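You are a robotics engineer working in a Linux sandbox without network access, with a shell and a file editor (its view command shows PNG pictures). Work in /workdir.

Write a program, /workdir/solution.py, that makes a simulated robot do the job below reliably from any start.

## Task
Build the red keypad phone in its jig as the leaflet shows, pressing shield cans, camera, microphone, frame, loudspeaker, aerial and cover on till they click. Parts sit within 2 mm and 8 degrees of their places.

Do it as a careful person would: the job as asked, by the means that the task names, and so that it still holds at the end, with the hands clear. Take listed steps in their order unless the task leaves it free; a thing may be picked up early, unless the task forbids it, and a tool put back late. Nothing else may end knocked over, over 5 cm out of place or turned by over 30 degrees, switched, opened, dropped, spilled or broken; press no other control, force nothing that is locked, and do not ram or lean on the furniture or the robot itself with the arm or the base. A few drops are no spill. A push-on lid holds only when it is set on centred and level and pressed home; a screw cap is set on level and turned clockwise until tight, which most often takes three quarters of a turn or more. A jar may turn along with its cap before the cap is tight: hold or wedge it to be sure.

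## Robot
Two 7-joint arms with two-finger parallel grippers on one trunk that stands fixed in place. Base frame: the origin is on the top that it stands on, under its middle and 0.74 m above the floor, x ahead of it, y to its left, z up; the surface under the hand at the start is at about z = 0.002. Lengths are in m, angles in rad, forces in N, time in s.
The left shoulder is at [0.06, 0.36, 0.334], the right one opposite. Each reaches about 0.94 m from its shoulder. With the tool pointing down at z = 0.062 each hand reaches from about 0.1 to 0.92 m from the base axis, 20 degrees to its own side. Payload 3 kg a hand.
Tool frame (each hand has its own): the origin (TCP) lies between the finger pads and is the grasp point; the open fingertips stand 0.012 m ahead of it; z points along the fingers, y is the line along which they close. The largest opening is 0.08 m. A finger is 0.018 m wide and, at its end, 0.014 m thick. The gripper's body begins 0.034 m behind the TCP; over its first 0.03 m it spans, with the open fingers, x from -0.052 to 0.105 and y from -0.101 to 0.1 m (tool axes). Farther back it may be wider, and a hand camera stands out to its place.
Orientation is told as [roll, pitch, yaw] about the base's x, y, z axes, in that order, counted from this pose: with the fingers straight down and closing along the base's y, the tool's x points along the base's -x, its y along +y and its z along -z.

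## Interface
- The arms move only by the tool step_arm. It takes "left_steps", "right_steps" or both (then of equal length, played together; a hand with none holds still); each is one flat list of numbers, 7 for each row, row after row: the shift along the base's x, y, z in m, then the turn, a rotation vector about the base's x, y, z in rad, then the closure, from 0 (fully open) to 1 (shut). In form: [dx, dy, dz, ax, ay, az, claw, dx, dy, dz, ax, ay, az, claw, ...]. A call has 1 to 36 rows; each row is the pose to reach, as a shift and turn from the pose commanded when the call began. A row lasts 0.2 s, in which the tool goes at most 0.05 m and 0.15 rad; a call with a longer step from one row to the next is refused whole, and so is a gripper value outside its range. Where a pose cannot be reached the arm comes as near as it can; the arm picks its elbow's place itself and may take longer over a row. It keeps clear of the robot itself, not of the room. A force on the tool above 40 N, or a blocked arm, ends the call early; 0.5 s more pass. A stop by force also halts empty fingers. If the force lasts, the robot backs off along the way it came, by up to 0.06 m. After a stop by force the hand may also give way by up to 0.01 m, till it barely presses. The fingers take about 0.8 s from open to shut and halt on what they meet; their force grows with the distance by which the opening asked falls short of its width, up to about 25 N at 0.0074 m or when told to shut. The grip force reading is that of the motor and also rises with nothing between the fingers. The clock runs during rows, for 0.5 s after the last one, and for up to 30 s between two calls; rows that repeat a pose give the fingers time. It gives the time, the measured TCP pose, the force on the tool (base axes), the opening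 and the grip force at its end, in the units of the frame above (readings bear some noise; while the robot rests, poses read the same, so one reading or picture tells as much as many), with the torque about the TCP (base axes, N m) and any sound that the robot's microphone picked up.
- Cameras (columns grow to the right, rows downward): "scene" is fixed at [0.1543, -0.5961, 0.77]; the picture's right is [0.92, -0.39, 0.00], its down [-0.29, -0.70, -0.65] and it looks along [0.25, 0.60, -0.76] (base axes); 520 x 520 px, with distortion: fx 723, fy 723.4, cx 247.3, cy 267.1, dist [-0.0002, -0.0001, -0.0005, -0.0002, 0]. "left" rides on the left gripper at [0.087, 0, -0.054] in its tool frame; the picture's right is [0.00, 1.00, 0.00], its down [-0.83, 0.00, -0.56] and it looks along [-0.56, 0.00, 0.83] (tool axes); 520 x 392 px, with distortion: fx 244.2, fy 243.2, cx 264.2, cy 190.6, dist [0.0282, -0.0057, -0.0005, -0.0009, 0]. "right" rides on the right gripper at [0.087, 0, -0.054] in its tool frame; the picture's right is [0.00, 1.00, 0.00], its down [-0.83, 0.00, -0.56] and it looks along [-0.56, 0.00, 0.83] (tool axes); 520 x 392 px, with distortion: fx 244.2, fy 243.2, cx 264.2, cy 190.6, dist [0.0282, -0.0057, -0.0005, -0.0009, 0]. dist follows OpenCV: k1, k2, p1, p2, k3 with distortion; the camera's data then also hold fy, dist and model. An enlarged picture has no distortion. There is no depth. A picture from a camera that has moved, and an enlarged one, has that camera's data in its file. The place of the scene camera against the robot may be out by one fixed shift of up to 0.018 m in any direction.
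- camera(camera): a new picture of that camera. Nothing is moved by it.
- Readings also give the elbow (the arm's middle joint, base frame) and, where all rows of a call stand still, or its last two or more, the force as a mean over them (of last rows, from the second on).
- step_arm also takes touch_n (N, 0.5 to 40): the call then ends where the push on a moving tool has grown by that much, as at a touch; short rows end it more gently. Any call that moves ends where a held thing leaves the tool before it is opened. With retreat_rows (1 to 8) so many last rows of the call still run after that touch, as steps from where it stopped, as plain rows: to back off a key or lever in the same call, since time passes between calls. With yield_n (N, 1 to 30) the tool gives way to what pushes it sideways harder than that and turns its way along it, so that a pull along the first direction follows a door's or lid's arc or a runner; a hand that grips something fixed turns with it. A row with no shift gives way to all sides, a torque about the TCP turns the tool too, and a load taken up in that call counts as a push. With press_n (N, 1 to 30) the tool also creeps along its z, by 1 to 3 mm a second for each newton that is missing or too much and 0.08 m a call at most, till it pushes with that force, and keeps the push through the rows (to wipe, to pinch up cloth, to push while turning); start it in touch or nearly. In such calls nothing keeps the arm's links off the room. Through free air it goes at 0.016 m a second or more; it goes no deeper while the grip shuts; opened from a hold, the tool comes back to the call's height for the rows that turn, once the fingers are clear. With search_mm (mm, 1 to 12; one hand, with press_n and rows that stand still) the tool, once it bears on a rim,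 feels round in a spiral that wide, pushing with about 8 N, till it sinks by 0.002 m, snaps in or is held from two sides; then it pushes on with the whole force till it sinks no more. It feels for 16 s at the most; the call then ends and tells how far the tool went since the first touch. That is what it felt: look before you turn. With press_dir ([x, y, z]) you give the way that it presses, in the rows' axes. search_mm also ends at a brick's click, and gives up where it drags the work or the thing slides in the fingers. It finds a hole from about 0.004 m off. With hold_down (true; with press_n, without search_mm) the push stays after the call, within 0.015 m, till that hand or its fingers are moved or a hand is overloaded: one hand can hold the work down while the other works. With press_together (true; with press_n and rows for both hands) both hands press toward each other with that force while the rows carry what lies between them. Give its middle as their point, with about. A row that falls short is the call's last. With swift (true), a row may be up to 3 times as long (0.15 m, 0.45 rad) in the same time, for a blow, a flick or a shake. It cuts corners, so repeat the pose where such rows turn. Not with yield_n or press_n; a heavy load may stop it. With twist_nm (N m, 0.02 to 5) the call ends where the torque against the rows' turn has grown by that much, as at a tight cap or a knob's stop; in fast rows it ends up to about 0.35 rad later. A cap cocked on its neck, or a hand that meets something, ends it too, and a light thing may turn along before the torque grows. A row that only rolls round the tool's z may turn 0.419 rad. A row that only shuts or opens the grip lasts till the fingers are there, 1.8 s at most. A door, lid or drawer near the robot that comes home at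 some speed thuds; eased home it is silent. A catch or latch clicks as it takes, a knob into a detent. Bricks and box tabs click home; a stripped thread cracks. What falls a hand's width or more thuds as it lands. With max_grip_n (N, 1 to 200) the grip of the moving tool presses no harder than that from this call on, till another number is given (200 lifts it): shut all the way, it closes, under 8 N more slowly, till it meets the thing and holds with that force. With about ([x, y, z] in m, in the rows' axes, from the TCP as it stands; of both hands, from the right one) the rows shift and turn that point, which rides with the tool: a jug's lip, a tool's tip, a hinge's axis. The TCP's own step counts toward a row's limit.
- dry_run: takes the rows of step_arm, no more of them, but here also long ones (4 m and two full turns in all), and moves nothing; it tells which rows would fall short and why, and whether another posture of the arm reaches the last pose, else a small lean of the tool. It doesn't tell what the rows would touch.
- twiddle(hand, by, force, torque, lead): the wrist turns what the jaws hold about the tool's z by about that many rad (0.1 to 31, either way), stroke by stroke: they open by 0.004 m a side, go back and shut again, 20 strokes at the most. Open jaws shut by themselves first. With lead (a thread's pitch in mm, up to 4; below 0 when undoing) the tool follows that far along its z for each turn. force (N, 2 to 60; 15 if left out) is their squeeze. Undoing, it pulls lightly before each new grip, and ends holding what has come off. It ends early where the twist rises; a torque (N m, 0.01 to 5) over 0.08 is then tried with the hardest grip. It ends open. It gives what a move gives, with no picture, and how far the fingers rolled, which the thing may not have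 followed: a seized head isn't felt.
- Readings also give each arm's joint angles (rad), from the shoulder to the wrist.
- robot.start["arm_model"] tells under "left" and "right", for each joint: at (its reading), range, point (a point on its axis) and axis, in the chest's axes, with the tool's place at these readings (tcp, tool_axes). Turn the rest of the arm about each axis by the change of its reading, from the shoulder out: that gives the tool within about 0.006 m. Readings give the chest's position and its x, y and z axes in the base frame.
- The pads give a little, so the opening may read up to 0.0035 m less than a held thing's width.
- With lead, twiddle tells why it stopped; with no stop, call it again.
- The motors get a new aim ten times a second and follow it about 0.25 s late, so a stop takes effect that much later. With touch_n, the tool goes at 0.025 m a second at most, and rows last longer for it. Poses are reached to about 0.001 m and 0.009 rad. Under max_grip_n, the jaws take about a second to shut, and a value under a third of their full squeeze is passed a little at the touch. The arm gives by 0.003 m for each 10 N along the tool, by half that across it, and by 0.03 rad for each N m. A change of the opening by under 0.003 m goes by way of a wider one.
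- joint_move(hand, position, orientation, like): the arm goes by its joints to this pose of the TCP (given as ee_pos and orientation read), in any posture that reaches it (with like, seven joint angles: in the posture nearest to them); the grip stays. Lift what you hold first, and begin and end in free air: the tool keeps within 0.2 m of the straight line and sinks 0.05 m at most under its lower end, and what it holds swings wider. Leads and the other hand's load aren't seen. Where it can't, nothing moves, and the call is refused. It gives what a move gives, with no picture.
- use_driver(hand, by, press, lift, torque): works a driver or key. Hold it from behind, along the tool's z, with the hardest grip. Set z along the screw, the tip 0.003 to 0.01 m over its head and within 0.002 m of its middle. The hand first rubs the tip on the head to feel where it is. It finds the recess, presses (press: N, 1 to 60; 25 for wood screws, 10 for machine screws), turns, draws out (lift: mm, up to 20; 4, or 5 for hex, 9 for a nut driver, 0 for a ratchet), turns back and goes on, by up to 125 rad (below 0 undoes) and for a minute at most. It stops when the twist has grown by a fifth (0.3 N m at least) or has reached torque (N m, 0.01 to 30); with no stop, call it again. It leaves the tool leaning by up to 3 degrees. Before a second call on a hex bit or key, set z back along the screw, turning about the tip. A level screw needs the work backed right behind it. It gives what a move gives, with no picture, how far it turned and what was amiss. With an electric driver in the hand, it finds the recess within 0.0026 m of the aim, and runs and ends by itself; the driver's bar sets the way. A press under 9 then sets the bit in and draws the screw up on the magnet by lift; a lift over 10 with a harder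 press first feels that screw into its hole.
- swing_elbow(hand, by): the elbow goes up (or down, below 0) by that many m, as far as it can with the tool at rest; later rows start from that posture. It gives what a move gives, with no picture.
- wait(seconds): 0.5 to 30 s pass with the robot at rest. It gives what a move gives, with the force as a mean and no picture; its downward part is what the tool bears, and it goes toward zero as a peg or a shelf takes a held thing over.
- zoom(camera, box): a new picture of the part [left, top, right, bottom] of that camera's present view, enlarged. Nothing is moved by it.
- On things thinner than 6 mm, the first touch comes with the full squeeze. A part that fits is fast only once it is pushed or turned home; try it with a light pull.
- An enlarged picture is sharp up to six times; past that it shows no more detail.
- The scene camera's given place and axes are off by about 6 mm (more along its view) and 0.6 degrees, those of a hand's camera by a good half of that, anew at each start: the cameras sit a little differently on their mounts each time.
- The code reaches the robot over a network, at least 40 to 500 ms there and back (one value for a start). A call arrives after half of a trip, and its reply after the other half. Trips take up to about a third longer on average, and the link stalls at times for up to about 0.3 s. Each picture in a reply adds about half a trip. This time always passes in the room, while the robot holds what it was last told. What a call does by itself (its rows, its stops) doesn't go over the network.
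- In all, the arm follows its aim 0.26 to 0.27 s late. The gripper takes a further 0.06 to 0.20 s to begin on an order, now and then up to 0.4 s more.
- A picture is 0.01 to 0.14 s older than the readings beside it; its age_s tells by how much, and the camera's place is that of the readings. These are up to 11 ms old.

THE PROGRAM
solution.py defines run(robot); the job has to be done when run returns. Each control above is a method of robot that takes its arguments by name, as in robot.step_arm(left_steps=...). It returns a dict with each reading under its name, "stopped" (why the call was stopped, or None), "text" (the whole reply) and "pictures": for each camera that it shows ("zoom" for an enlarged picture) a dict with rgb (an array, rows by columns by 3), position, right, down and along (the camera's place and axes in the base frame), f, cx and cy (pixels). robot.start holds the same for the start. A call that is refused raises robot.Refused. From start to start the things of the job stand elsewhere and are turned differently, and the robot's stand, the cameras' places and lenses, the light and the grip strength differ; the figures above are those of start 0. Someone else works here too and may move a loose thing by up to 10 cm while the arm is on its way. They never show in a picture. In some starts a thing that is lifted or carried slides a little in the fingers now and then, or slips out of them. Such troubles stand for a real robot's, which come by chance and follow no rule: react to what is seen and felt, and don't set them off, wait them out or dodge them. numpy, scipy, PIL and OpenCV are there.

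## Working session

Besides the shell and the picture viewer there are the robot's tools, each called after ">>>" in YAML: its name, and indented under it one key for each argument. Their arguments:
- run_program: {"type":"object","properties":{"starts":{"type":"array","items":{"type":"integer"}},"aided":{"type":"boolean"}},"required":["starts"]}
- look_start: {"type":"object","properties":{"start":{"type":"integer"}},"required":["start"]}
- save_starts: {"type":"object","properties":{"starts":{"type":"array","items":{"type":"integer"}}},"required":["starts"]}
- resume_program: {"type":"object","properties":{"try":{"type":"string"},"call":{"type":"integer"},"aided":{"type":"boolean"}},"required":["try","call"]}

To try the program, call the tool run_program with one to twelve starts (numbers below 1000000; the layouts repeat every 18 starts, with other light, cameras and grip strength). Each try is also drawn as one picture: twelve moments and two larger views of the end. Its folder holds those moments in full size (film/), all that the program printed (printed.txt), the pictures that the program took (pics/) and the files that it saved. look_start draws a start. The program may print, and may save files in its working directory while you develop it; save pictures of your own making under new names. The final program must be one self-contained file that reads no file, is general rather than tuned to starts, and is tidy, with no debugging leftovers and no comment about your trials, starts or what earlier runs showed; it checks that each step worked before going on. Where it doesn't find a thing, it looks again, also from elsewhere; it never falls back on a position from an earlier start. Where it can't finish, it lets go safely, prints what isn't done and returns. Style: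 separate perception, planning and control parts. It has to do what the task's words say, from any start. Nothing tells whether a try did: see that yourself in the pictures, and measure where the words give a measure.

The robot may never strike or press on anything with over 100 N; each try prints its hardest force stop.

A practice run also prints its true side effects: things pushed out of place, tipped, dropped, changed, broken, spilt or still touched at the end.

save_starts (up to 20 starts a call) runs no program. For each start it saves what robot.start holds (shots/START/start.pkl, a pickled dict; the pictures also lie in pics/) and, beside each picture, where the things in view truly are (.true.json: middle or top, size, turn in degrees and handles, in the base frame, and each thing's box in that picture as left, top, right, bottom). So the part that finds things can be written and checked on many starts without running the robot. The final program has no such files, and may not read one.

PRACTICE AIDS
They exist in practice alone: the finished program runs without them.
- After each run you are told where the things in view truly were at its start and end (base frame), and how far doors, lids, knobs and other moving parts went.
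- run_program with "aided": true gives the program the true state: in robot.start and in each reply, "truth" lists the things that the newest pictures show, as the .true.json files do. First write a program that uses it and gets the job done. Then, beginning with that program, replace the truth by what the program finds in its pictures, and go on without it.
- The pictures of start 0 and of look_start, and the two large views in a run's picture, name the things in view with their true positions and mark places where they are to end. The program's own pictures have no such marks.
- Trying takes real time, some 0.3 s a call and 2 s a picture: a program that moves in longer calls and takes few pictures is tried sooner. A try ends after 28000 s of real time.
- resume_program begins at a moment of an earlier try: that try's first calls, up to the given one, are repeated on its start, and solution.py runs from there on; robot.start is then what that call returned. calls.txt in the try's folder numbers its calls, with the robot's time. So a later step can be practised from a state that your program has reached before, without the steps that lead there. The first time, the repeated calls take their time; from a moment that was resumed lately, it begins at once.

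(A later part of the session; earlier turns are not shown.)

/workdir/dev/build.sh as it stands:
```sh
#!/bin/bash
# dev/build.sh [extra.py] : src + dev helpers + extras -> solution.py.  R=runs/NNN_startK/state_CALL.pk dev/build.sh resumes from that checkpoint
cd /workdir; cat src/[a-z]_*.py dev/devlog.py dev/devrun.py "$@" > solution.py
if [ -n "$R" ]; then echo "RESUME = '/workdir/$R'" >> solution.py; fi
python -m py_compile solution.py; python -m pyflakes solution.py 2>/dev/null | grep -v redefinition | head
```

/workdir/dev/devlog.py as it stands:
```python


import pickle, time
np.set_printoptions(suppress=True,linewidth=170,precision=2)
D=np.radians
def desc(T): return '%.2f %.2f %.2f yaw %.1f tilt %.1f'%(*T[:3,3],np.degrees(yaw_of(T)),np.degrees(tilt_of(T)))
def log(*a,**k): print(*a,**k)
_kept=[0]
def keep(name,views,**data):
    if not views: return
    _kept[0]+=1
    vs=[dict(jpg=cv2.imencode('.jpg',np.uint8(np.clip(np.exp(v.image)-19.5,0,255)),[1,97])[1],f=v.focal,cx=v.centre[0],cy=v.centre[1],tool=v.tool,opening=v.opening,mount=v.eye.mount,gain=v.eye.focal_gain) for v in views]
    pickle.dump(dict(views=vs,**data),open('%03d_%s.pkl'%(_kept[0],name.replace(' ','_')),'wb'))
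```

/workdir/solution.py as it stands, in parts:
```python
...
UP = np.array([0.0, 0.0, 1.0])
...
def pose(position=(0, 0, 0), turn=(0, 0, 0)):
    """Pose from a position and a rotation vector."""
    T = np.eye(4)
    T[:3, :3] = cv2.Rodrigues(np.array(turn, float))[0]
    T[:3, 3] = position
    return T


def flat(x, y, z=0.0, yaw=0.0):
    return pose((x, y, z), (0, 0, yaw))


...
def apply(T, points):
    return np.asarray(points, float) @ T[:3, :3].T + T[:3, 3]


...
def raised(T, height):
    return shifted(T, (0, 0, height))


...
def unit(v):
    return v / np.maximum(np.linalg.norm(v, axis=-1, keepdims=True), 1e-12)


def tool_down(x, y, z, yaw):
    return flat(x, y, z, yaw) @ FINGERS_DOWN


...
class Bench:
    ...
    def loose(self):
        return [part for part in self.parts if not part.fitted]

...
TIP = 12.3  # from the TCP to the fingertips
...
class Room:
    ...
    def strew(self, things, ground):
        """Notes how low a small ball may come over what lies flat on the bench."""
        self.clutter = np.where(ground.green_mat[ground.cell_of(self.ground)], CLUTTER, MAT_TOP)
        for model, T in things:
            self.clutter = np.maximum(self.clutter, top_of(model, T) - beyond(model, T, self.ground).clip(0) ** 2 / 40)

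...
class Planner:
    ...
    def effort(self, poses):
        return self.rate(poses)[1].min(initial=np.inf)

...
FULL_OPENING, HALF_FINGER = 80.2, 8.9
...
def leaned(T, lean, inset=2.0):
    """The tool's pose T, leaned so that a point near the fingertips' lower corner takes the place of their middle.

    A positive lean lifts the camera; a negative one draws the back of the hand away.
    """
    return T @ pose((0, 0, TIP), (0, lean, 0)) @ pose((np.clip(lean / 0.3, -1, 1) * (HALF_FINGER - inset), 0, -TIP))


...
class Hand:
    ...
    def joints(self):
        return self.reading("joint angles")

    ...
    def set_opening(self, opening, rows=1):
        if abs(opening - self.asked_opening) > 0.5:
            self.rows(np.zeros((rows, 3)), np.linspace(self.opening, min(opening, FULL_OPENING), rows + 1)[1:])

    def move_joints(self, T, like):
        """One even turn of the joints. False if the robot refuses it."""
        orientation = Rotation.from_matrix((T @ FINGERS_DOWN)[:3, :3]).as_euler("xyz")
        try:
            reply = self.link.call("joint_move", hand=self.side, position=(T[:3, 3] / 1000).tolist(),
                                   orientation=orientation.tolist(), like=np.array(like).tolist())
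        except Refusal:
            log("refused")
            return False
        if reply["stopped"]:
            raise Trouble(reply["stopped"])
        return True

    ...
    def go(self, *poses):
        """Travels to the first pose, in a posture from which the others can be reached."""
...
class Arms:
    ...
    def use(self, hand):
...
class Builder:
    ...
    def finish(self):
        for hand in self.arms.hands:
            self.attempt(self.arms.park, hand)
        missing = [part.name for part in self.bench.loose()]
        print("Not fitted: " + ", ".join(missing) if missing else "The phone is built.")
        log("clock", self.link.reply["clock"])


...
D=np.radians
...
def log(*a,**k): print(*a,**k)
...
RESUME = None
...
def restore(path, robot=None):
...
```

>>> run_program:
  starts: [4,6,7,13,16,17]
  aided: true

```text
start 4: the program ran to its end; ended at 1582 s after 1212 calls; force stops 0; side effects: none; picture: runs/047_start4/film.png
truly, at the start (base frame, m): front shell middle [0.452, 0.708, 0.006], turned 133.0 degrees; earpiece middle [0.193, 0.27, 0.015], turned -75.0 degrees; earphone jack middle [0.183, 0.126, 0.016], turned -75.0 degrees; torch module middle [0.101, 0.248, 0.016], turned -75.0 degrees; sim card middle [0.133, 0.126, 0.013], turned -75.0 degrees; phone battery middle [0.443, 0.084, 0.006], turned -72.0 degrees; large shield can middle [0.144, 0.09, 0.006], turned -41.0 degrees; small shield can middle [0.217, 0.179, 0.012], turned -75.0 degrees; inner frame middle [0.38, 0.409, 0.005], turned 7.0 degrees; round loudspeaker middle [0.159, 0.217, 0.016], turned -75.0 degrees; aerial middle [0.117, 0.188, 0.015], turned -75.0 degrees; back cover middle [0.398, 0.231, 0.008], turned -8.0 degrees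; leaflet middle [0.552, 0.355, 0.135], turned -90.0 degrees; eyecup middle [0.435, -0.08, 0.012], turned -90.0 degrees; pillar middle [0.345, -0.095, 0.086], turned -90.0 degrees; clamp knob middle [0.315, 0.0, 0.014], turned -90.0 degrees
truly, at the end (base frame, m): front shell middle [0.265, 0.37, 0.016], turned -90.0 degrees; phone battery middle [0.246, 0.371, 0.026], turned -90.0 degrees; inner frame middle [0.265, 0.37, 0.022], turned -90.0 degrees; back cover middle [0.265, 0.37, 0.025], turned -90.0 degrees; focus bracket middle [0.31, -0.506, 0.025], turned -84.0 degrees
p [ 0.    0.21 -0.  ] sup 0.84 F 0.4
   held [-0.07  0.01  0.81] [-1.4  -0.48 -1.  ] sup 0.67 w 6.30
    low 1 floor 47
   held [-0.    0.03 -0.  ] [-0.32 -1.27 -1.49] sup 0.72 w 6.30
   release at [-0.    0.    1.46] F 1.1
   host inner frame 0.21 0.30 16.10 yaw 0.5 tilt 0.0
   host front shell 0.37 -0.70 10.00 yaw 0.5 tilt 0.0 sup 0.80 vis 0.10
   RESULT earphone jack [-0.03  0.3   0.05] [0.86 0.29 0.06] misfit 0.26 0.16 sup 0.79 like 0.99
== battery clock 1468.4
 -- try battery true [443  84   6] yaw -72.0 tilt 0 call 1108 real 1212
  plan battery 443.12 83.91 2.00 yaw -72.1 tilt 0.0 direct ('left', 0, 'cost 5.6 open 45 turn 0', '0.00 0.00 15.60 yaw -90.0 tilt 0.0')
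   steep 0.52 ['0.61', '0.08', '0.06'] -0.22 0.09 0.00 yaw 0.3 tilt 0.0
   found 443.24 84.33 2.74 yaw -71.9 tilt 0.6 sup 0.79 like 0.97
  plan battery 442.50 84.62 2.00 yaw -71.7 tilt 0.0 direct ('left', 0, 'cost 5.8 open 45 turn 0', '0.00 0.00 15.60 yaw -90.0 tilt 0.0')
   before grip [ 0.28 -0.41  0.  ] sup 0.76 F -0.3
   held [-0.08 -0.06  0.02] [-0.07  0.11 -0.48] sup 0.78 w 39.40
    low None floor 48
refused
   held [-0.    0.21  0.33] [-0.39  0.13 -0.18] sup 0.78 w 39.40
   release at [0.   0.   0.38] F 3.9
   host inner frame 0.21 0.53 16.10 yaw 0.4 tilt 0.0
   host front shell 0.19 -0.72 10.00 yaw 0.5 tilt 0.0 sup 0.84 vis 0.17
   RESULT battery [-0.25 -0.32  0.34] [ 0.78 -0.53  0.47] misfit 0.60 0.90 sup 0.77 like 0.95
== back cover clock 1508.4
 -- try back cover true [398 231   8] yaw -8.0 tilt 0 call 1143 real 1248
  plan back cover 398.71 229.69 2.00 yaw -8.3 tilt 0.0 direct ('left', 0, 'cost 6.2 open 80 turn 0', '-10.50 0.00 16.30 yaw -90.0 tilt 0.0')
   steep 0.73 ['0.63'] -0.51 0.76 -0.00 yaw -0.0 tilt 0.0
   found 398.20 230.61 2.13 yaw -8.3 tilt 0.6 sup 0.95 like 0.93
  plan back cover 398.14 230.37 2.00 yaw -8.3 tilt 0.0 direct ('left', 0, 'cost 6.2 open 80 turn 0', '-10.50 0.00 16.30 yaw -90.0 tilt 0.0')
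   before grip [0.1  0.04 0.  ] sup 0.90 F 1.2
   held [ 0.37 -0.28  0.07] [-0.19 -0.04  0.58] sup 0.81 w 54.00
    low None floor 50
refused
   held [-0.31 -0.25 -0.35] [ 0.05  0.64 -0.19] sup 0.86 w 53.60
   release at [-0. -0.  0.] F 0.3
   RESULT back cover [0.43 0.22 0.73] [-0.04 -0.12 -0.05] misfit 0.50 0.82 sup 0.85 like 0.90
    press z 31.90 F 3.8
    press z 31.80 F 4.2
      heard snap at call 1194 step_arm
    press z 31.00 F 4.2
   RESULT back cover [-0.26  0.7  -0.08] [ 0.28  0.19 -0.12] misfit 0.79 0.31 sup 0.84 like 0.91
The phone is built.
clock 1581.7

start 6: the program ran to its end; ended at 1140 s after 1032 calls; force stops 0; side effects: none; picture: runs/047_start6/film.png
truly, at the start (base frame, m): front shell middle [0.448, 0.298, 0.006], turned 145.0 degrees; keypad middle [0.279, 0.132, 0.015], turned -85.0 degrees; display middle [0.276, 0.212, 0.015], turned -92.0 degrees; earpiece middle [0.301, -0.118, 0.015], turned -88.0 degrees; circuit board middle [0.272, 0.294, 0.015], turned -86.0 degrees; vibration motor middle [0.257, -0.211, 0.015], turned -88.0 degrees; earphone jack middle [0.259, -0.255, 0.016], turned -88.0 degrees; torch module middle [0.207, -0.119, 0.016], turned -88.0 degrees; sim card middle [0.21, -0.245, 0.013], turned -88.0 degrees; phone battery middle [0.188, 0.0, 0.005], turned -140.0 degrees; large shield can middle [0.353, 0.184, 0.006], turned -15.0 degrees; small shield can middle [0.303, -0.212, 0.012], turned -88.0 degrees; phone camera middle [0.305, -0.254, 0.016], turned -88.0 degrees; inner frame middle [0.422, 0.127, 0.005], turned 7.0 degrees; round loudspeaker middle [0.256, -0.161, 0.016], turned -88.0 degrees; aerial middle [0.208, -0.181, 0.015], turned -88.0 degrees
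truly, at the end (base frame, m): front shell middle [0.315, 0.02, 0.016], turned -90.0 degrees; back cover middle [0.315, 0.02, 0.025], turned -90.0 degrees
re grip [ 0.26 -0.56 -0.  ] sup 0.83 F 0.1
   held [ 0.28 -0.01  0.06] [ 0.35 -2.49  0.35] sup 0.77 w 6.20
    low None floor 48
refused
refused
refused
refused
   held [ 0.13 -0.03  0.09] [ 1.67 -1.17  0.59] sup 0.79 w 6.20
   release at [ 0.   -0.    0.43] F 0.4
   host inner frame -0.07 -0.07 16.10 yaw 0.1 tilt 0.0
   host front shell 0.02 -0.24 10.00 yaw -0.2 tilt 0.0 sup 0.85 vis 0.18
   RESULT earphone jack [-0.06 -0.15  0.2 ] [ 0.68  0.89 -0.36] misfit 0.20 0.33 sup 0.90 like 0.97
== battery clock 1048.9
 -- try battery true [188   0   5] yaw -140.0 tilt 2 call 932 real 919
  plan battery 187.99 -0.11 2.00 yaw -140.8 tilt 0.0 direct ('right', 0, 'cost 3.8 open 45 turn 0', '0.00 0.00 15.60 yaw -90.0 tilt 0.0')
   steep 0.50 ['0.63', '0.05', '0.05'] 0.20 0.14 -0.00 yaw 0.7 tilt 0.0
   found 188.19 -0.36 1.72 yaw -140.2 tilt 2.8 sup 0.81 like 0.95
  plan battery 188.19 -0.36 1.72 yaw -140.2 tilt 2.8 direct ('right', 0, 'cost 4.7 open 45 turn 0', '0.00 0.00 15.60 yaw -90.0 tilt 0.0')
   before grip [ 0.08 -0.06 -0.  ] sup 0.76 F 0.4
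   held [ 0.15 -1.17 -0.73] [-0.49 -0.44  0.19] sup 0.81 w 39.30
    low 1 floor 50
   held [0.08 0.2  0.42] [-0.64  0.53 -0.28] sup 0.78 w 39.30
   release at [-0.  0.  0.] F 0.9
   host inner frame -0.12 -0.04 16.10 yaw 0.1 tilt 0.0
   host front shell -0.07 -0.05 10.00 yaw -0.3 tilt 0.0 sup 0.87 vis 0.12
   RESULT battery [ 0.02 -0.25  0.19] [0.08 0.19 0.11] misfit 0.28 0.29 sup 0.70 like 0.95
== back cover clock 1084.0
 -- try back cover None call 968 real 947
  plan back cover 426.93 -59.23 2.00 yaw -27.7 tilt 0.0 direct ('right', 0, 'cost 0.6 open 59 turn 0', '0.00 0.00 16.30 yaw 90.0 tilt 0.0')
   steep 0.73 ['0.71', '0.04'] 0.44 0.04 -0.00 yaw -0.1 tilt 0.0
   found 427.40 -59.28 1.69 yaw -27.9 tilt 0.2 sup 0.89 like 0.99
  plan back cover 427.29 -59.42 2.00 yaw -27.8 tilt 0.0 direct ('right', 0, 'cost 0.6 open 59 turn 0', '0.00 0.00 16.30 yaw 90.0 tilt 0.0')
   before grip [-0.12  0.15 -0.  ] sup 0.79 F 1.0
   held [ 0.23  0.12 -0.37] [ 0.22  0.22 -0.  ] sup 0.78 w 53.70
    low 1 floor 50
   held [ 0.08  0.01 -0.07] [ 0.01 -0.25 -0.14] sup 0.76 w 53.70
   release at [-0.  0.  0.] F 0.3
   RESULT back cover [ 0.58 -0.27  0.92] [0.18 0.27 0.64] misfit 1.04 1.23 sup 0.84 like 0.98
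    press z 32.20 F 1.2
    press z 32.00 F 3.3
      heard snap at call 1006 step_arm
    press z 31.00 F 3.5
   RESULT back cover [ 0.11 -0.49 -0.22] [ 0.21 -0.07  0.43] misfit 0.77 0.04 sup 0.83 like 0.93
The phone is built.
clock 1140.0

start 7: the program ran to its end; ended at 1569 s after 1314 calls; force stops 0; side effects: none; picture: runs/047_start7/film.png
truly, at the start (base frame, m): front shell middle [0.423, 0.701, 0.006], turned 90.0 degrees; display middle [0.205, 0.594, 0.015], turned -120.0 degrees; earpiece middle [0.364, 0.31, 0.015], turned -100.0 degrees; circuit board middle [0.241, 0.668, 0.015], turned -114.0 degrees; vibration motor middle [0.303, 0.227, 0.015], turned -100.0 degrees; earphone jack middle [0.295, 0.184, 0.016], turned -100.0 degrees; torch module middle [0.272, 0.328, 0.016], turned -100.0 degrees; sim card middle [0.25, 0.204, 0.013], turned -100.0 degrees; phone battery middle [0.438, 0.218, 0.006], turned 12.0 degrees; large shield can middle [0.142, 0.276, 0.001], turned 36.0 degrees; small shield can middle [0.348, 0.217, 0.012], turned -100.0 degrees; phone camera middle [0.341, 0.176, 0.016], turned -100.0 degrees; microphone middle [0.319, 0.322, 0.014], turned -100.0 degrees; inner frame middle [0.382, 0.562, 0.005], turned 15.0 degrees; round loudspeaker middle [0.311, 0.276, 0.016], turned -100.0 degrees; aerial middle [0.261, 0.267, 0.015], turned -100.0 degrees
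truly, at the end (base frame, m): front shell middle [0.315, 0.42, 0.016], turned -90.0 degrees; earpiece middle [0.37, 0.42, 0.015], turned -88.0 degrees; circuit board middle [0.315, 0.42, 0.019], turned -90.0 degrees; vibration motor middle [0.303, 0.227, 0.015], turned -100.0 degrees; earphone jack middle [0.295, 0.184, 0.016], turned -100.0 degrees; torch module middle [0.272, 0.328, 0.016], turned -100.0 degrees; sim card middle [0.25, 0.204, 0.013], turned -100.0 degrees; phone battery middle [0.438, 0.218, 0.006], turned 12.0 degrees; large shield can middle [0.142, 0.276, 0.001], turned 36.0 degrees; small shield can middle [0.344, 0.406, 0.02], turned -90.0 degrees; phone camera middle [0.341, 0.176, 0.016], turned -100.0 degrees; microphone middle [0.319, 0.322, 0.014], turned -100.0 degrees; inner frame middle [0.382, 0.562, 0.005], turned 15.0 degrees; round loudspeaker middle [0.311, 0.276, 0.016], turned -100.0 degrees; aerial middle [0.261, 0.267, 0.015], turned -100.0 degrees; back cover middle [0.454, 0.362, 0.008], turned 0.0 degrees
'0.04'] 0.13 0.04 0.00 yaw -0.1 tilt 0.0
   found 142.08 275.81 -0.34 yaw -143.5 tilt 0.3 sup 0.77 like 1.00
  rake ('left', '138.95 252.63 16.45 yaw -15.5 tilt 45.8')
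refused
refused
refused
refused
refused
refused
refused
refused
refused
refused
refused
refused
refused
refused
refused
refused
the left hand does not get there
 -- try large shield can true [142 276   1] yaw 36.0 tilt 0 call 915 real 1072
  plan large shield can 142.60 275.62 -0.00 yaw -143.4 tilt 0.0 aside None
   steep 0.55 ['0.55'] 0.36 -0.58 0.00 yaw -0.1 tilt 0.0
   found 141.79 276.05 -0.55 yaw -143.4 tilt 0.1 sup 0.79 like 1.00
  rake ('left', '138.77 252.60 16.45 yaw -15.6 tilt 45.8')
refused
refused
refused
refused
refused
refused
refused
refused
refused
refused
refused
refused
refused
refused
refused
refused
the left hand does not get there
 -- try large shield can true [142 276   1] yaw 36.0 tilt 0 call 944 real 1112
  plan large shield can 142.45 275.58 -0.00 yaw -143.4 tilt 0.0 aside None
   steep 0.54 ['0.55'] 0.16 -0.21 0.00 yaw 179.9 tilt 0.0
   found 142.08 275.78 -0.38 yaw -143.4 tilt 0.3 sup 0.82 like 1.00
  rake ('left', '138.82 252.45 16.45 yaw -15.6 tilt 45.8')
refused
refused
refused
refused
refused
refused
refused
refused
refused
refused
refused
refused
refused
refused
refused
refused
the left hand does not get there
 -- try large shield can true [142 276   1] yaw 36.0 tilt 0 call 973 real 1155
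  plan large shield can 142.51 275.43 -0.00 yaw -143.3 tilt 0.0 aside None
   steep 0.54 ['0.54'] 0.22 -0.35 0.00 yaw -0.2 tilt 0.0
   found 142.25 275.56 0.14 yaw -143.4 tilt 0.2 sup 0.80 like 1.00
  rake ('left', '138.60 252.84 16.45 yaw -15.5 tilt 45.8')
refused
refused
refused
refused
refused
refused
refused
refused
refused
refused
refused
refused
refused
refused
refused
refused
the left hand does not get there
 -- try large shield can true [142 276   1] yaw 36.0 tilt 0 call 1002 real 1203
  plan large shield can 142.27 275.82 -0.00 yaw -143.3 tilt 0.0 aside None
   steep 0.57 ['0.54', '0.04'] -0.06 0.02 0.00 yaw -0.3 tilt 0.0
   found 142.12 275.87 -0.29 yaw -143.7 tilt 0.2 sup 0.80 like 1.00
  rake ('left', '138.49 252.50 16.45 yaw -15.7 tilt 45.8')
refused
refused
refused
refused
refused
refused
refused
refused
refused
refused
refused
refused
refused
refused
refused
refused
the left hand does not get there
Not fitted: large shield can, microphone, camera, inner frame, aerial, vibration motor, loudspeaker, SIM card, torch, earphone jack, battery, back cover
clock 1569.3

start 13: the program ran to its end; ended at 1001 s after 975 calls; force stops 0; side effects: none; picture: runs/047_start13/film.png
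truly, at the start (base frame, m): front shell middle [0.489, 0.365, 0.006], turned 156.0 degrees; keypad middle [0.203, 0.137, 0.015], turned -120.0 degrees; display middle [0.246, 0.205, 0.015], turned -127.0 degrees; earpiece middle [0.35, -0.109, 0.015], turned -91.0 degrees; circuit board middle [0.29, 0.274, 0.015], turned -121.0 degrees; vibration motor middle [0.302, -0.2, 0.015], turned -91.0 degrees; earphone jack middle [0.301, -0.244, 0.016], turned -91.0 degrees; torch module middle [0.257, -0.105, 0.016], turned -91.0 degrees; sim card middle [0.253, -0.231, 0.013], turned -91.0 degrees; phone battery middle [0.118, -0.194, 0.004], turned 137.0 degrees; large shield can middle [0.482, -0.211, 0.003], turned 73.0 degrees; small shield can middle [0.348, -0.203, 0.012], turned -91.0 degrees; phone camera middle [0.347, -0.245, 0.016], turned -91.0 degrees; inner frame middle [0.454, 0.171, 0.005], turned -156.0 degrees; round loudspeaker middle [0.303, -0.15, 0.016], turned -91.0 degrees; aerial middle [0.255, -0.167, 0.015], turned -91.0 degrees
truly, at the end (base frame, m): front shell middle [0.315, 0.02, 0.016], turned -90.0 degrees; inner frame middle [0.315, 0.02, 0.022], turned -90.0 degrees; back cover middle [0.315, 0.02, 0.025], turned -90.0 degrees; microscope head middle [0.315, -0.735, 0.054], turned -6.0 degrees; gooseneck light middle [0.275, -0.453, 0.048], turned -90.0 degrees; microscope base middle [0.345, -0.595, 0.019], turned -90.0 degrees; pillar middle [0.395, -0.445, 0.086], turned -90.0 degrees; gooseneck light middle [0.335, -0.453, 0.048], turned -90.0 degrees
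-90.0 tilt 0.0')
   before grip [-0.19 -0.32 -0.  ] sup 0.85 F -0.4
   held [ 0.24 -0.01  0.01] [-0.34  0.52  0.65] sup 0.72 w 6.20
    low None floor 48
refused
refused
refused
   held [ 0.09 -0.03  0.09] [ 1.44 -0.86  0.93] sup 0.77 w 6.20
   release at [-0.   -0.    0.31] F 0.0
   host inner frame 0.34 -0.18 16.10 yaw 0.2 tilt 0.0
   host front shell 0.42 -0.52 10.00 yaw 0.1 tilt 0.0 sup 0.83 vis 0.19
   RESULT earphone jack [0.16 0.19 0.21] [ 0.99  0.67 -0.7 ] misfit 0.28 0.36 sup 0.90 like 1.00
== battery clock 880.0
 -- try battery true [ 118 -194    4] yaw 137.0 tilt 0 call 857 real 794
  plan battery 118.39 -194.47 2.00 yaw 136.9 tilt 0.0 direct ('right', 0, 'cost 4.8 open 45 turn 0', '0.00 0.00 15.60 yaw 90.0 tilt 0.0')
   steep 0.36 ['0.57', '0.04'] 0.40 -0.37 -0.00 yaw -0.0 tilt 0.0
   found 117.74 -194.96 -0.10 yaw 136.7 tilt 0.4 sup 0.85 like 0.96
  plan battery 117.74 -194.98 -0.00 yaw 136.7 tilt 0.0 direct ('right', 0, 'cost 4.9 open 45 turn 0', '0.00 0.00 15.60 yaw 90.0 tilt 0.0')
   before grip [0.11 0.51 0.  ] sup 0.82 F -0.1
   held [-0.79  0.25 -0.02] [ 0.3   0.13 -0.32] sup 0.76 w 39.20
    low None floor 49
refused
   held [ 0.11 -0.25  0.19] [0.22 0.05 0.06] sup 0.85 w 39.20
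   release at [ 0. -0.  0.] F -0.1
   host inner frame 0.20 -1.05 16.10 yaw 0.0 tilt 0.0
   host front shell 0.63 0.19 10.00 yaw 0.5 tilt 0.0 sup 0.75 vis 0.17
   RESULT battery [0.52 0.46 0.88] [ 0.02 -0.2   0.01] misfit 0.69 0.95 sup 0.71 like 0.95
== back cover clock 925.0
 -- try back cover None call 895 real 832
  plan back cover 480.51 -76.67 2.00 yaw -1.2 tilt 0.0 direct ('right', 0, 'cost 2.1 open 59 turn 0', '0.00 0.00 16.30 yaw 90.0 tilt 0.0')
   steep 0.81 ['0.68'] 0.41 0.23 -0.00 yaw 0.1 tilt 0.0
   found 481.03 -76.48 2.05 yaw -1.0 tilt 0.4 sup 0.89 like 0.99
  plan back cover 481.09 -76.53 2.00 yaw -0.9 tilt 0.0 direct ('right', 0, 'cost 2.1 open 59 turn 0', '0.00 0.00 16.30 yaw 90.0 tilt 0.0')
   before grip [-0.05  0.45  0.  ] sup 0.78 F 0.6
   held [0.25 1.52 0.1 ] [-0.09 -0.47 -0.71] sup 0.71 w 53.80
    low 1 floor 51
   held [ 0.07 -0.25  0.26] [-0.29 -0.13  0.11] sup 0.72 w 53.30
   release at [0. 0. 0.] F 1.0
   RESULT back cover [-0.18 -0.01  0.64] [ 0.07 -0.37 -0.32] misfit 0.41 0.89 sup 0.84 like 0.99
    press z 32.10 F 1.5
    press z 32.00 F 3.0
      heard snap at call 958 step_arm
    press z 31.10 F 3.6
   RESULT back cover [-0.49 -0.37 -0.17] [ 0.06  0.03 -0.38] misfit 0.85 -0.09 sup 0.83 like 0.96
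The phone is built.
clock 1001.4

start 16: the program ran to its end; ended at 1070 s after 1114 calls; force stops 0; side effects: none; picture: runs/047_start16/film.png
truly, at the start (base frame, m): front shell middle [0.546, 0.376, 0.006], turned 118.0 degrees; keypad middle [0.218, 0.165, 0.015], turned -94.0 degrees; display middle [0.228, 0.244, 0.015], turned -101.0 degrees; earpiece middle [0.355, -0.022, 0.015], turned -89.0 degrees; circuit board middle [0.238, 0.325, 0.015], turned -95.0 degrees; vibration motor middle [0.311, -0.115, 0.015], turned -89.0 degrees; earphone jack middle [0.312, -0.159, 0.016], turned -89.0 degrees; torch module middle [0.261, -0.022, 0.016], turned -89.0 degrees; sim card middle [0.264, -0.148, 0.013], turned -89.0 degrees; phone battery middle [0.504, -0.202, 0.006], turned 2.0 degrees; large shield can middle [0.11, -0.054, 0.001], turned 110.0 degrees; small shield can middle [0.357, -0.116, 0.012], turned -89.0 degrees; phone camera middle [0.358, -0.158, 0.016], turned -89.0 degrees; inner frame middle [0.456, 0.187, 0.005], turned -23.0 degrees; round loudspeaker middle [0.31, -0.065, 0.016], turned -89.0 degrees; aerial middle [0.263, -0.084, 0.015], turned -89.0 degrees
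truly, at the end (base frame, m): front shell middle [0.315, 0.07, 0.016], turned -90.0 degrees; inner frame middle [0.315, 0.07, 0.022], turned -90.0 degrees; back cover middle [0.315, 0.07, 0.025], turned -90.0 degrees; microscope head middle [0.315, -0.685, 0.054], turned -6.0 degrees; microscope base middle [0.345, -0.545, 0.019], turned -90.0 degrees
t 0.45 0.25 sup 0.86 like 1.00
== battery clock 932.8
 -- try battery true [ 504 -202    6] yaw 2.0 tilt 0 call 976 real 863
  plan battery 504.16 -201.60 2.00 yaw 2.3 tilt 0.0 direct ('left', 0, 'cost 0.4 open 45 turn 0', '0.00 0.00 15.60 yaw -90.0 tilt 0.0')
   steep 0.44 ['0.60', '0.07', '0.07'] -0.39 -0.44 0.00 yaw 0.2 tilt 0.0
   found 505.65 -194.00 22.03 yaw -2.7 tilt 45.0 sup 0.47 like 0.78
  plan battery 504.16 -201.60 2.00 yaw 2.3 tilt 0.0 direct ('left', 0, 'cost 0.4 open 45 turn 0', '0.00 0.00 15.60 yaw -90.0 tilt 0.0')
   steep 0.00 [] 3.13 3.06 0.00 yaw -2.8 tilt 0.0
  plan battery 454.97 -288.10 2.00 yaw -3.4 tilt 0.0 direct ('left', 0, 'cost 3.7 open 45 turn 0', '0.00 0.00 15.60 yaw -90.0 tilt 0.0')
   steep 0.44 ['0.61', '0.07', '0.04'] -0.03 0.67 -0.00 yaw 0.5 tilt 0.0
   found 455.10 -288.18 2.54 yaw -3.0 tilt 1.4 sup 0.74 like 0.95
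  plan battery 454.65 -288.08 2.00 yaw -2.6 tilt 0.0 direct ('left', 0, 'cost 2.0 open 45 turn 0', '0.00 0.00 15.60 yaw -90.0 tilt 0.0')
   before grip [ 0.97 -0.67  0.  ] sup 0.82 F -0.4
   held [-0.68 -0.59 -0.18] [-0.25 -0.32  0.43] sup 0.80 w 39.40
    low 2 floor 49
   held [-0.15  0.5   0.47] [-0.08 -0.11  0.01] sup 0.75 w 39.40
   release at [-0. -0.  0.] F -0.6
   host inner frame 0.33 -0.17 16.10 yaw -0.1 tilt 0.0
   host front shell 0.39 -0.16 10.00 yaw -0.0 tilt 0.0 sup 0.90 vis 0.12
   RESULT battery [ 0.17 -0.26 -0.05] [-0.28  0.06 -0.3 ] misfit 0.39 0.11 sup 0.73 like 0.95
== back cover clock 1010.3
 -- try back cover None call 1049 real 922
  plan back cover 448.57 -43.23 2.00 yaw 12.9 tilt 0.0 direct ('left', 0, 'cost 0.6 open 59 turn 0', '0.00 0.00 16.30 yaw -90.0 tilt 0.0')
   steep 0.82 ['0.72'] -0.41 -0.56 0.00 yaw -0.0 tilt 0.0
   found 448.34 -43.74 1.92 yaw 12.8 tilt 0.2 sup 0.91 like 0.99
  plan back cover 448.42 -43.66 2.00 yaw 12.8 tilt 0.0 direct ('left', 0, 'cost 0.6 open 59 turn 0', '0.00 0.00 16.30 yaw -90.0 tilt 0.0')
   before grip [-0.15  0.07 -0.  ] sup 0.91 F 0.1
   held [ 0.39 -0.11 -0.24] [-0.11  0.11  0.04] sup 0.84 w 53.70
    low 1 floor 50
   held [-0.04 -0.64 -0.57] [-0.29  0.34  0.07] sup 0.82 w 53.50
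   release at [-0. -0.  0.] F 0.5
   RESULT back cover [ 0.15 -0.63  0.33] [-0.25  0.99  0.17] misfit 0.76 1.06 sup 0.73 like 0.91
    press z 32.10 F 2.2
    press z 32.10 F 3.1
      heard snap at call 1105 step_arm
    press z 31.00 F 4.2
   RESULT back cover [ 0.32  0.14 -0.15] [ 0.25 -0.33  0.17] misfit 0.41 0.28 sup 0.83 like 0.95
The phone is built.
clock 1070.1

start 17: the program ran to its end; ended at 1027 s after 1022 calls; force stops 0; side effects: none; picture: runs/047_start17/film.png
truly, at the start (base frame, m): front shell middle [0.481, 0.342, 0.006], turned -144.0 degrees; keypad middle [0.271, 0.149, 0.015], turned -79.0 degrees; display middle [0.261, 0.228, 0.015], turned -86.0 degrees; earpiece middle [0.319, -0.127, 0.015], turned -85.0 degrees; circuit board middle [0.249, 0.309, 0.015], turned -80.0 degrees; vibration motor middle [0.281, -0.223, 0.015], turned -85.0 degrees; earphone jack middle [0.285, -0.267, 0.016], turned -85.0 degrees; torch module middle [0.225, -0.133, 0.016], turned -85.0 degrees; sim card middle [0.236, -0.259, 0.013], turned -85.0 degrees; phone battery middle [0.414, -0.266, 0.006], turned 103.0 degrees; large shield can middle [0.397, -0.163, 0.003], turned 35.0 degrees; small shield can middle [0.327, -0.221, 0.012], turned -85.0 degrees; phone camera middle [0.331, -0.263, 0.016], turned -85.0 degrees; inner frame middle [0.426, 0.106, 0.005], turned 8.0 degrees; round loudspeaker middle [0.277, -0.173, 0.016], turned -85.0 degrees; aerial middle [0.231, -0.195, 0.015], turned -85.0 degrees
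truly, at the end (base frame, m): front shell middle [0.315, 0.02, 0.016], turned -90.0 degrees; back cover middle [0.315, 0.02, 0.025], turned -90.0 degrees; microscope head middle [0.315, -0.735, 0.054], turned -6.0 degrees; gooseneck light middle [0.275, -0.454, 0.048], turned -90.0 degrees; microscope base middle [0.345, -0.595, 0.019], turned -90.0 degrees; pillar middle [0.395, -0.445, 0.086], turned -90.0 degrees; gooseneck light middle [0.335, -0.454, 0.048], turned -90.0 degrees
tilt 0.0')
   before grip [-0.05 -0.19 -0.  ] sup 0.74 F -0.2
   held [-0.01  0.03  0.8 ] [ 0.7  -1.22 -1.36] sup 0.69 w 12.20
    low 5 floor 48
refused
   held [-0.02  0.02 -0.02] [ 0.04 -0.01 -0.46] sup 0.70 w 12.20
   release at [0.   0.   3.56] F 0.8
   host inner frame -0.12 -0.21 16.10 yaw -0.5 tilt 0.0
   host front shell -0.13 -0.59 10.00 yaw -0.4 tilt 0.0 sup 0.73 vis 0.21
   RESULT earphone jack [-0.58 -0.35 -0.36] [ 0.87 -0.05  1.58] misfit 0.80 -0.26 sup 0.82 like 0.98
== battery clock 924.6
 -- try battery true [ 414 -266    6] yaw 103.0 tilt 0 call 912 real 811
  plan battery 413.31 -266.24 2.00 yaw 103.0 tilt 0.0 direct ('right', 0, 'cost 0.8 open 45 turn 0', '0.00 0.00 15.60 yaw 90.0 tilt 0.0')
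   steep 0.39 ['0.55', '0.08', '0.05'] 0.27 -0.11 -0.00 yaw 0.1 tilt 0.0
   found 413.72 -265.74 2.93 yaw 103.5 tilt 1.2 sup 0.68 like 0.92
  plan battery 412.82 -264.95 2.00 yaw 103.2 tilt 0.0 direct ('right', 0, 'cost 0.8 open 45 turn 0', '0.00 0.00 15.60 yaw 90.0 tilt 0.0')
   before grip [-1.02  0.48  0.  ] sup 0.75 F -0.9
   held [ 0.55  0.36 -0.06] [ 0.41  0.11 -0.26] sup 0.78 w 39.10
    low 1 floor 48
   held [ 0.03 -0.1  -0.03] [0.27 0.03 0.1 ] sup 0.82 w 39.10
   release at [0. 0. 0.] F 0.8
   host inner frame 0.41 -0.54 16.10 yaw -0.2 tilt 0.0
   host front shell 0.32 0.14 10.00 yaw -0.3 tilt 0.0 sup 0.84 vis 0.15
   RESULT battery [-0.35  0.38  0.57] [0.4  0.69 0.15] misfit 0.51 1.00 sup 0.83 like 0.95
== back cover clock 969.9
 -- try back cover None call 958 real 845
  plan back cover 450.72 -86.07 2.00 yaw 0.3 tilt 0.0 direct ('right', 0, 'cost 2.5 open 59 turn 0', '0.00 0.00 16.30 yaw 90.0 tilt 0.0')
   steep 0.68 ['0.66'] 0.04 -0.42 0.00 yaw -0.3 tilt 0.0
   found 450.83 -86.48 2.41 yaw 0.0 tilt 0.6 sup 0.82 like 0.99
  plan back cover 450.90 -86.00 2.00 yaw 0.1 tilt 0.0 direct ('right', 0, 'cost 2.5 open 59 turn 0', '0.00 0.00 16.30 yaw 90.0 tilt 0.0')
   before grip [-0.27  0.21  0.  ] sup 0.72 F 2.5
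   held [-0.15  0.02 -0.09] [ 0.18  0.19 -0.05] sup 0.74 w 53.30
    low 1 floor 50
   held [ 0.03  0.28 -0.4 ] [ 0.2  -0.33 -0.47] sup 0.70 w 53.30
   release at [0. 0. 0.] F -1.0
   RESULT back cover [ 0.23 -0.06  0.53] [0.36 0.26 0.24] misfit 0.41 1.04 sup 0.77 like 0.98
    press z 32.30 F 0.0
    press z 32.10 F 3.3
    press z 32.10 F 2.0
      heard snap at call 1001 step_arm
    press z 31.00 F 2.2
   RESULT back cover [ 0.32 -0.54  0.06] [-0.08 -0.22  0.2 ] misfit 0.73 0.24 sup 0.80 like 0.95
The phone is built.
clock 1026.9
```

```bash
cd /workdir && cat > dev/sum.sh <<'E'
#!/bin/bash
# dev/sum.sh NNN : one summary per try
for d in /workdir/runs/$1_start*; do f=$d/printed.txt
echo "$(basename $d): snaps $(grep -o 'heard.*' $f | grep -o snap | wc -l) pops $(grep 'heard' $f | grep -c pop) tries $(grep -c ' -- try' $f) refused $(grep -c '^refused' $f) highcarry $(grep -c 'low None' $f) | $(tail -2 $f | tr '\n' ' ' | cut -c1-90)"
awk '/^== /{p=$0; sub(/ clock.*/,"",p)} /^(the |stopped|there|no hand|joint_move|step_arm|Traceback)/{print "      ",p,":",substr($0,1,110)} /heard/&&!/heard snap at/{print "      ",p,":",$0} /^  (haul|rake|slide)/{print "      ",p,":",$0}' $f | uniq -c | head -${2:-12}
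done
E
chmod +x dev/sum.sh; dev/sum.sh 047; sed -n 1,3p runs/047_start7/calls.txt | cut -c1-300; grep -n "rake" -B3 -A3 runs/047_start7/printed.txt | head -30; ls runs/047_start7 | grep state | head -12
```

```text
047_start13: snaps 8 pops 0 tries 19 refused 8 highcarry 3 | The phone is built. clock 1001.4 
047_start16: snaps 8 pops 0 tries 19 refused 1 highcarry 1 | The phone is built. clock 1070.1 
047_start17: snaps 8 pops 0 tries 18 refused 12 highcarry 4 | The phone is built. clock 1026.9 
047_start4: snaps 8 pops 0 tries 25 refused 10 highcarry 6 | The phone is built. clock 1581.7 
      1        == keypad :   haul None [11.76 29.76  0.  ]
      1        == keypad : the keypad has moved
      1        == keypad :   haul None [11.98 29.67  0.  ]
      1        == microphone :   haul ('left', '216.24 179.15 20.30 yaw 105.1 tilt 0.0') [ 21.27 -23.91   0.  ]
      1        == torch : the torch has moved
047_start6: snaps 8 pops 0 tries 19 refused 17 highcarry 5 | The phone is built. clock 1140.0 
      1        == torch : the right hand does not get there
047_start7: snaps 1 pops 0 tries 25 refused 281 highcarry 2 | Not fitted: large shield can, microphone, camera, inner frame, aerial, vibration motor, lo
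      2         : the right hand does not get there
      1        == front shell : stopped (left hand): the held thing left the tool; the commanded pose is now the measured one
      1        == display : stopped (left hand): the held thing left the tool; the commanded pose is now the measured one
      1        == display : the display has not gone into its place
      1        == large shield can :   rake ('left', '138.70 252.96 16.45 yaw -15.5 tilt 45.8')
      1        == large shield can : the left hand does not get there
      1        == large shield can :   rake ('left', '138.71 252.88 16.45 yaw -15.5 tilt 45.8')
      1        == large shield can : the left hand does not get there
      1        == large shield can :   rake ('left', '138.41 252.80 16.45 yaw -15.6 tilt 45.8')
      1        == large shield can : the left hand does not get there
      1        == large shield can :   rake ('left', '138.56 252.56 16.45 yaw -15.6 tilt 45.8')
      1        == large shield can : the left hand does not get there
1 0.9 s step_arm
2 2.7 s step_arm
3 5.2 s joint_move
144-  plan large shield can 143.01 276.16 2.00 yaw -143.7 tilt 0.0 aside None
145-   steep 0.49 ['0.51'] 0.27 0.43 -0.00 yaw -179.8 tilt 0.0
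146-   found 142.00 276.26 -0.32 yaw -143.4 tilt 0.3 sup 0.83 like 1.00
147:  rake ('left', '138.70 252.96 16.45 yaw -15.5 tilt 45.8')
148-refused
149-refused
150-refused
--
166-  plan large shield can 142.35 275.95 -0.00 yaw -143.3 tilt 0.0 aside None
167-   steep 0.55 ['0.55'] -0.02 0.09 -0.00 yaw 179.9 tilt 0.0
168-   found 142.44 275.86 0.02 yaw -143.5 tilt 0.2 sup 0.83 like 1.00
169:  rake ('left', '138.71 252.88 16.45 yaw -15.5 tilt 45.8')
170-refused
171-refused
172-refused
--
188-  plan large shield can 142.36 275.87 -0.00 yaw -143.4 tilt 0.0 aside None
189-   steep 0.56 ['0.53', '0.04'] 0.06 -0.13 0.00 yaw -0.1 tilt 0.0
190-   found 142.16 275.92 -0.09 yaw -143.5 tilt 0.2 sup 0.82 like 1.00
191:  rake ('left', '138.41 252.80 16.45 yaw -15.6 tilt 45.8')
192-refused
193-refused
194-refused
--
210-  plan large shield can 142.11 275.78 -0.00 yaw -143.2 tilt 0.0 aside None
211-   steep 0.54 ['0.54', '0.04'] -0.16 -0.04 0.00 yaw -0.4 tilt 0.0
212-   found 142.01 275.97 -0.38 yaw -143.5 tilt 0.1 sup 0.82 like 1.00
213:  rake ('left', '138.56 252.56 16.45 yaw -15.6 tilt 45.8')
214-refused
215-refused
state_0117.pk
state_0143.pk
state_0202.pk
state_0237.pk
state_0256.pk
state_0264.pk
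state_0375.pk
state_0423.pk
state_0479.pk
state_0551.pk
state_0577.pk
state_0605.pk
```

View /workdir/runs/047_start4/film.png

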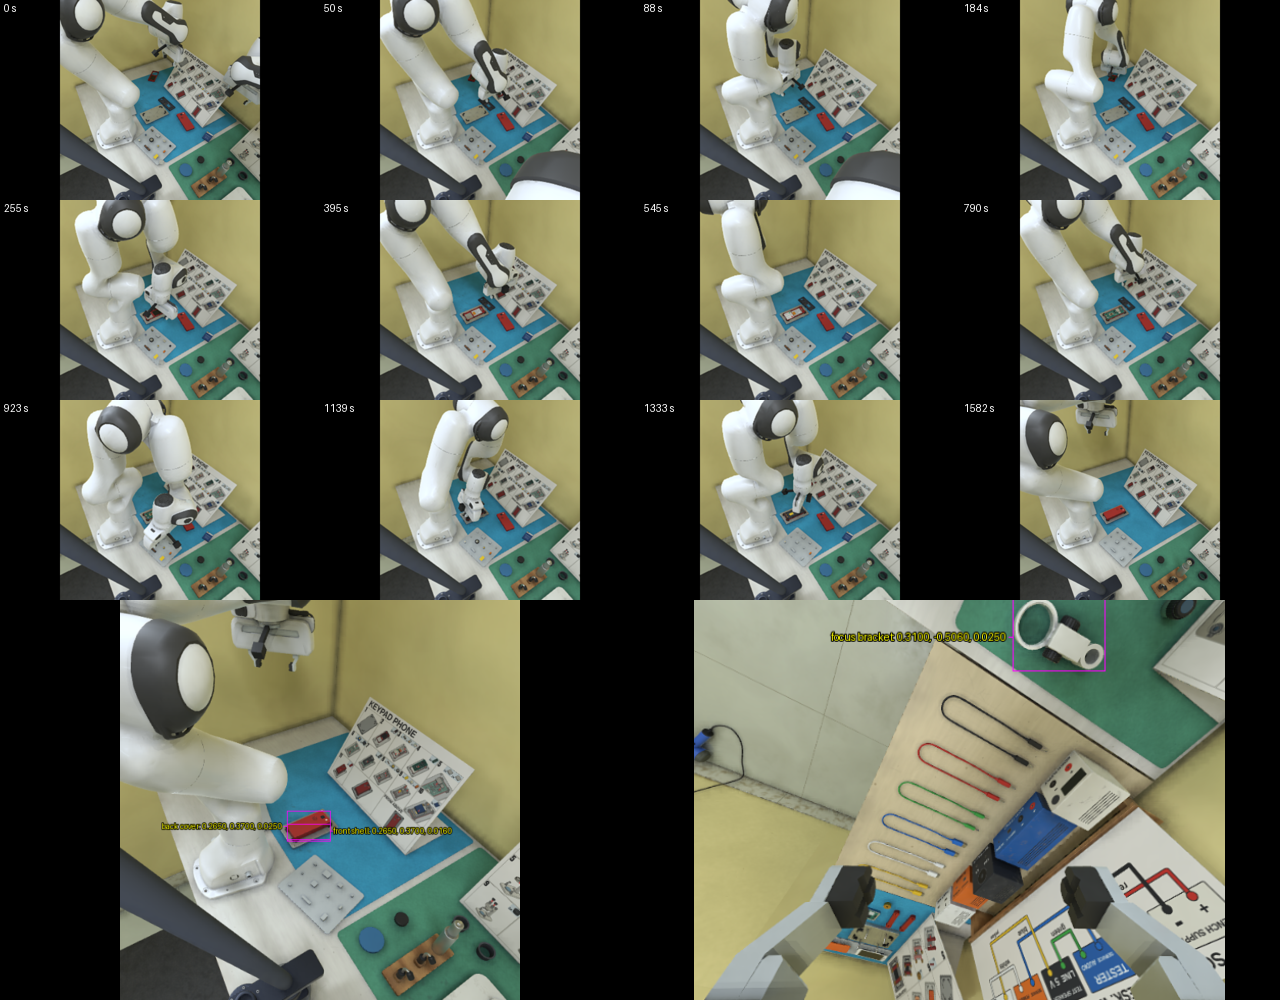

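```bash
cd /workdir && cat > dev/x1.py <<'E'
import re
def run(robot):
    b = restore(RESUME, robot); bench = b.bench
    p = bench.loose()[0]; p.pose = flat(142.06, 275.84, 0, D(-143.4))
    things = bench.things(but=[p]); b.room.strew(things, bench.ground)
    away = unit(np.array([142.06 - 60, 275.84 - 360, 0])); first = True; out = []
    def tool(r, turn, lean):
        along = apply(flat(0, 0, 0, D(turn)), away); side = np.sign(turn)
        spot = np.array([60, 360, 0]) + r * away - 15 * along
        T = tool_down(*spot + (TIP + 3) * UP, np.arctan2(along[1], along[0]) - side * np.pi / 2)
        return leaned(T, lean, inset=0) @ pose((0, side * FULL_OPENING / 2, 0))
    for k, sign in ((0, -1), (0, 1), (1, -1)):
        hand = b.arms.use(b.arms.hands[k])
        for lean in (.7, .8, .87):
            for turn in (48, 60, 72):
                T = tool(140, sign * turn, lean)
                try:
                    hand.set_opening(FULL_OPENING); hand.go(raised(T, 6))
                except Trouble as t: log(hand.side, sign * turn, lean, t); continue
                rows = np.array([[*(-away * (5 + k) + [0, 0, -5]) / 1000, 0, 0, 0, 0] for k in range(36)])
                r = robot.dry_run(**{hand.side + '_steps': rows.ravel().tolist()})
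                if first: log(r['text']); first = False
                mine = next((r_ for r_ in range(135, 95, -1) if hand.planner.effort([tool(r_, sign * turn, lean)]) == np.inf), None)
                log(hand.side, sign * turn, lean, 'mine', mine, hand.joints.round(1), '|', str(r.get(hand.side + ' hand would fall short'))[:200])
    b.finish()
E
R=runs/045_start7/state_0440.pk dev/build.sh dev/x1.py; sed -i 's/log("refused")/log("refused", str(refusal)[23:140])/; s/        except Refusal:$/        except Refusal as refusal:/' solution.py
```

```text
(no output)
```

>>> resume_program:
  try: "045_start7"
  call: 440
  aided: true

```text
start 7: the program ran to its end; ended at 647 s after 85 calls; force stops 0; side effects: none; picture: runs/048_start7/film.png
truly, at the start (base frame, m): front shell middle [0.423, 0.701, 0.006], turned 90.0 degrees; display middle [0.205, 0.594, 0.015], turned -120.0 degrees; earpiece middle [0.364, 0.31, 0.015], turned -100.0 degrees; circuit board middle [0.241, 0.668, 0.015], turned -114.0 degrees; vibration motor middle [0.303, 0.227, 0.015], turned -100.0 degrees; earphone jack middle [0.295, 0.184, 0.016], turned -100.0 degrees; torch module middle [0.272, 0.328, 0.016], turned -100.0 degrees; sim card middle [0.25, 0.204, 0.013], turned -100.0 degrees; phone battery middle [0.438, 0.218, 0.006], turned 12.0 degrees; large shield can middle [0.142, 0.276, 0.001], turned 36.0 degrees; small shield can middle [0.348, 0.217, 0.012], turned -100.0 degrees; phone camera middle [0.341, 0.176, 0.016], turned -100.0 degrees; microphone middle [0.319, 0.322, 0.014], turned -100.0 degrees; inner frame middle [0.382, 0.562, 0.005], turned 15.0 degrees; round loudspeaker middle [0.311, 0.276, 0.016], turned -100.0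 degrees; aerial middle [0.261, 0.267, 0.015], turned -100.0 degrees
truly, at the end (base frame, m): front shell middle [0.431, 0.503, 0.012], turned -26.0 degrees; keypad middle [0.276, 0.42, 0.014], turned -90.0 degrees; circuit board middle [0.315, 0.419, 0.018], turned -90.0 degrees; vibration motor middle [0.303, 0.227, 0.015], turned -100.0 degrees; earphone jack middle [0.295, 0.184, 0.016], turned -100.0 degrees; torch module middle [0.272, 0.328, 0.016], turned -100.0 degrees; sim card middle [0.25, 0.204, 0.013], turned -100.0 degrees; phone battery middle [0.438, 0.218, 0.006], turned 12.0 degrees; large shield can middle [0.142, 0.276, 0.001], turned 36.0 degrees; small shield can middle [0.344, 0.406, 0.02], turned -90.0 degrees; phone camera middle [0.341, 0.176, 0.016], turned -100.0 degrees; inner frame middle [0.382, 0.562, 0.005], turned 15.0 degrees; round loudspeaker middle [0.311, 0.276, 0.016], turned -100.0 degrees; aerial middle [0.261, 0.267, 0.015], turned -100.0 degrees; back cover middle [0.454, 0.362, 0.008], turned 0.0 degrees; focus bracket middle [0.36, -0.456, 0.025], turned -84.0 degrees
3, 34, 35, 36 (row 21: the arm would meet the robot's body; short by 0.003 m and 0.0 rad; no clear posture reaches the last pose from here)
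left 60 0.87 mine 113 [ 0.4  0.3  0.4  2.8 -0.6  0.9  0.2] | row 26, 27, 28, 29, 30, 31, 32, 33, 34, 35, 36 (row 26: the arm would meet the robot's body; short by 0.003 m and 0.0 rad; no clear posture reaches the last pose from here; it does with the tool turne
left 72 0.87 mine 113 [ 0.5  0.3  0.3  2.8 -0.4  0.9  0.1] | row 21, 22, 23, 24, 25, 26, 27, 28, 29, 30, 31, 32, 33, 34, 35, 36 (row 21: the arm would meet the robot's body; short by 0.003 m and 0.0 rad; no clear posture reaches the last pose from here; it does
right -48 0.7 mine 132 [1.1 0.8 0.1 1.8 0.7 0.9 0.7] | row 16, 17, 18, 19, 20, 21, 22, 23, 24, 25, 26, 27, 28, 29, 30, 31, 32, 33, 34, 35, 36 (row 16: the arm would meet the robot's body; short by 0.003 m and 0.0 rad; no clear posture reaches the last pos
right -60 0.7 mine 134 [1.3 0.7 0.  1.9 1.  0.9 0.7] | row 12, 13, 14, 15, 16, 17, 18, 19, 20, 21, 22, 23, 24, 25, 26, 27, 28, 29, 30, 31, 32, 33, 34, 35, 36 (row 12: the arm would meet the robot's body; short by 0.004 m and 0.0 rad; no clear posture reac
right -72 0.7 the right hand does not get there
right -48 0.8 mine 128 [1.1 0.8 0.1 1.7 0.8 1.  0.7] | row 19, 20, 21, 22, 23, 24, 25, 26, 27, 28, 29, 30, 31, 32, 33, 34, 35, 36 (row 19: the arm would meet the robot's body; short by 0.003 m and 0.0 rad; no clear posture reaches the last pose from here)
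right -60 0.8 the right hand does not get there
right -72 0.8 mine 132 [1.2 0.7 0.1 1.9 1.3 0.8 0.7] | row 14, 15, 16, 17, 18, 19, 20, 21, 22, 23, 24, 25, 26, 27, 28, 29, 30, 31, 32, 33, 34, 35, 36 (row 14: the arm would meet the robot's body; short by 0.004 m and 0.0 rad; no clear posture reaches the 
right -48 0.87 mine 135 [1.2 0.8 0.  1.7 0.9 1.1 0.6] | row 22, 23, 24, 25, 26, 27, 28, 29, 30, 31, 32, 33, 34, 35, 36 (row 22: the arm would meet the robot's body; short by 0.004 m and 0.0 rad; no clear posture reaches the last pose from here)
right -60 0.87 the right hand does not get there
right -72 0.87 mine 124 [1.2 0.7 0.  1.9 1.3 0.9 0.6] | row 21, 22, 23, 24, 25, 26, 27, 28, 29, 30, 31, 32, 33, 34, 35, 36 (row 21: the arm would meet the robot's body; short by 0.003 m and 0.0 rad; no clear posture reaches the last pose from here; it does
Not fitted: large shield can, microphone, camera, inner frame, aerial, vibration motor, loudspeaker, SIM card, torch, earphone jack, battery, back cover
clock 647.0
```

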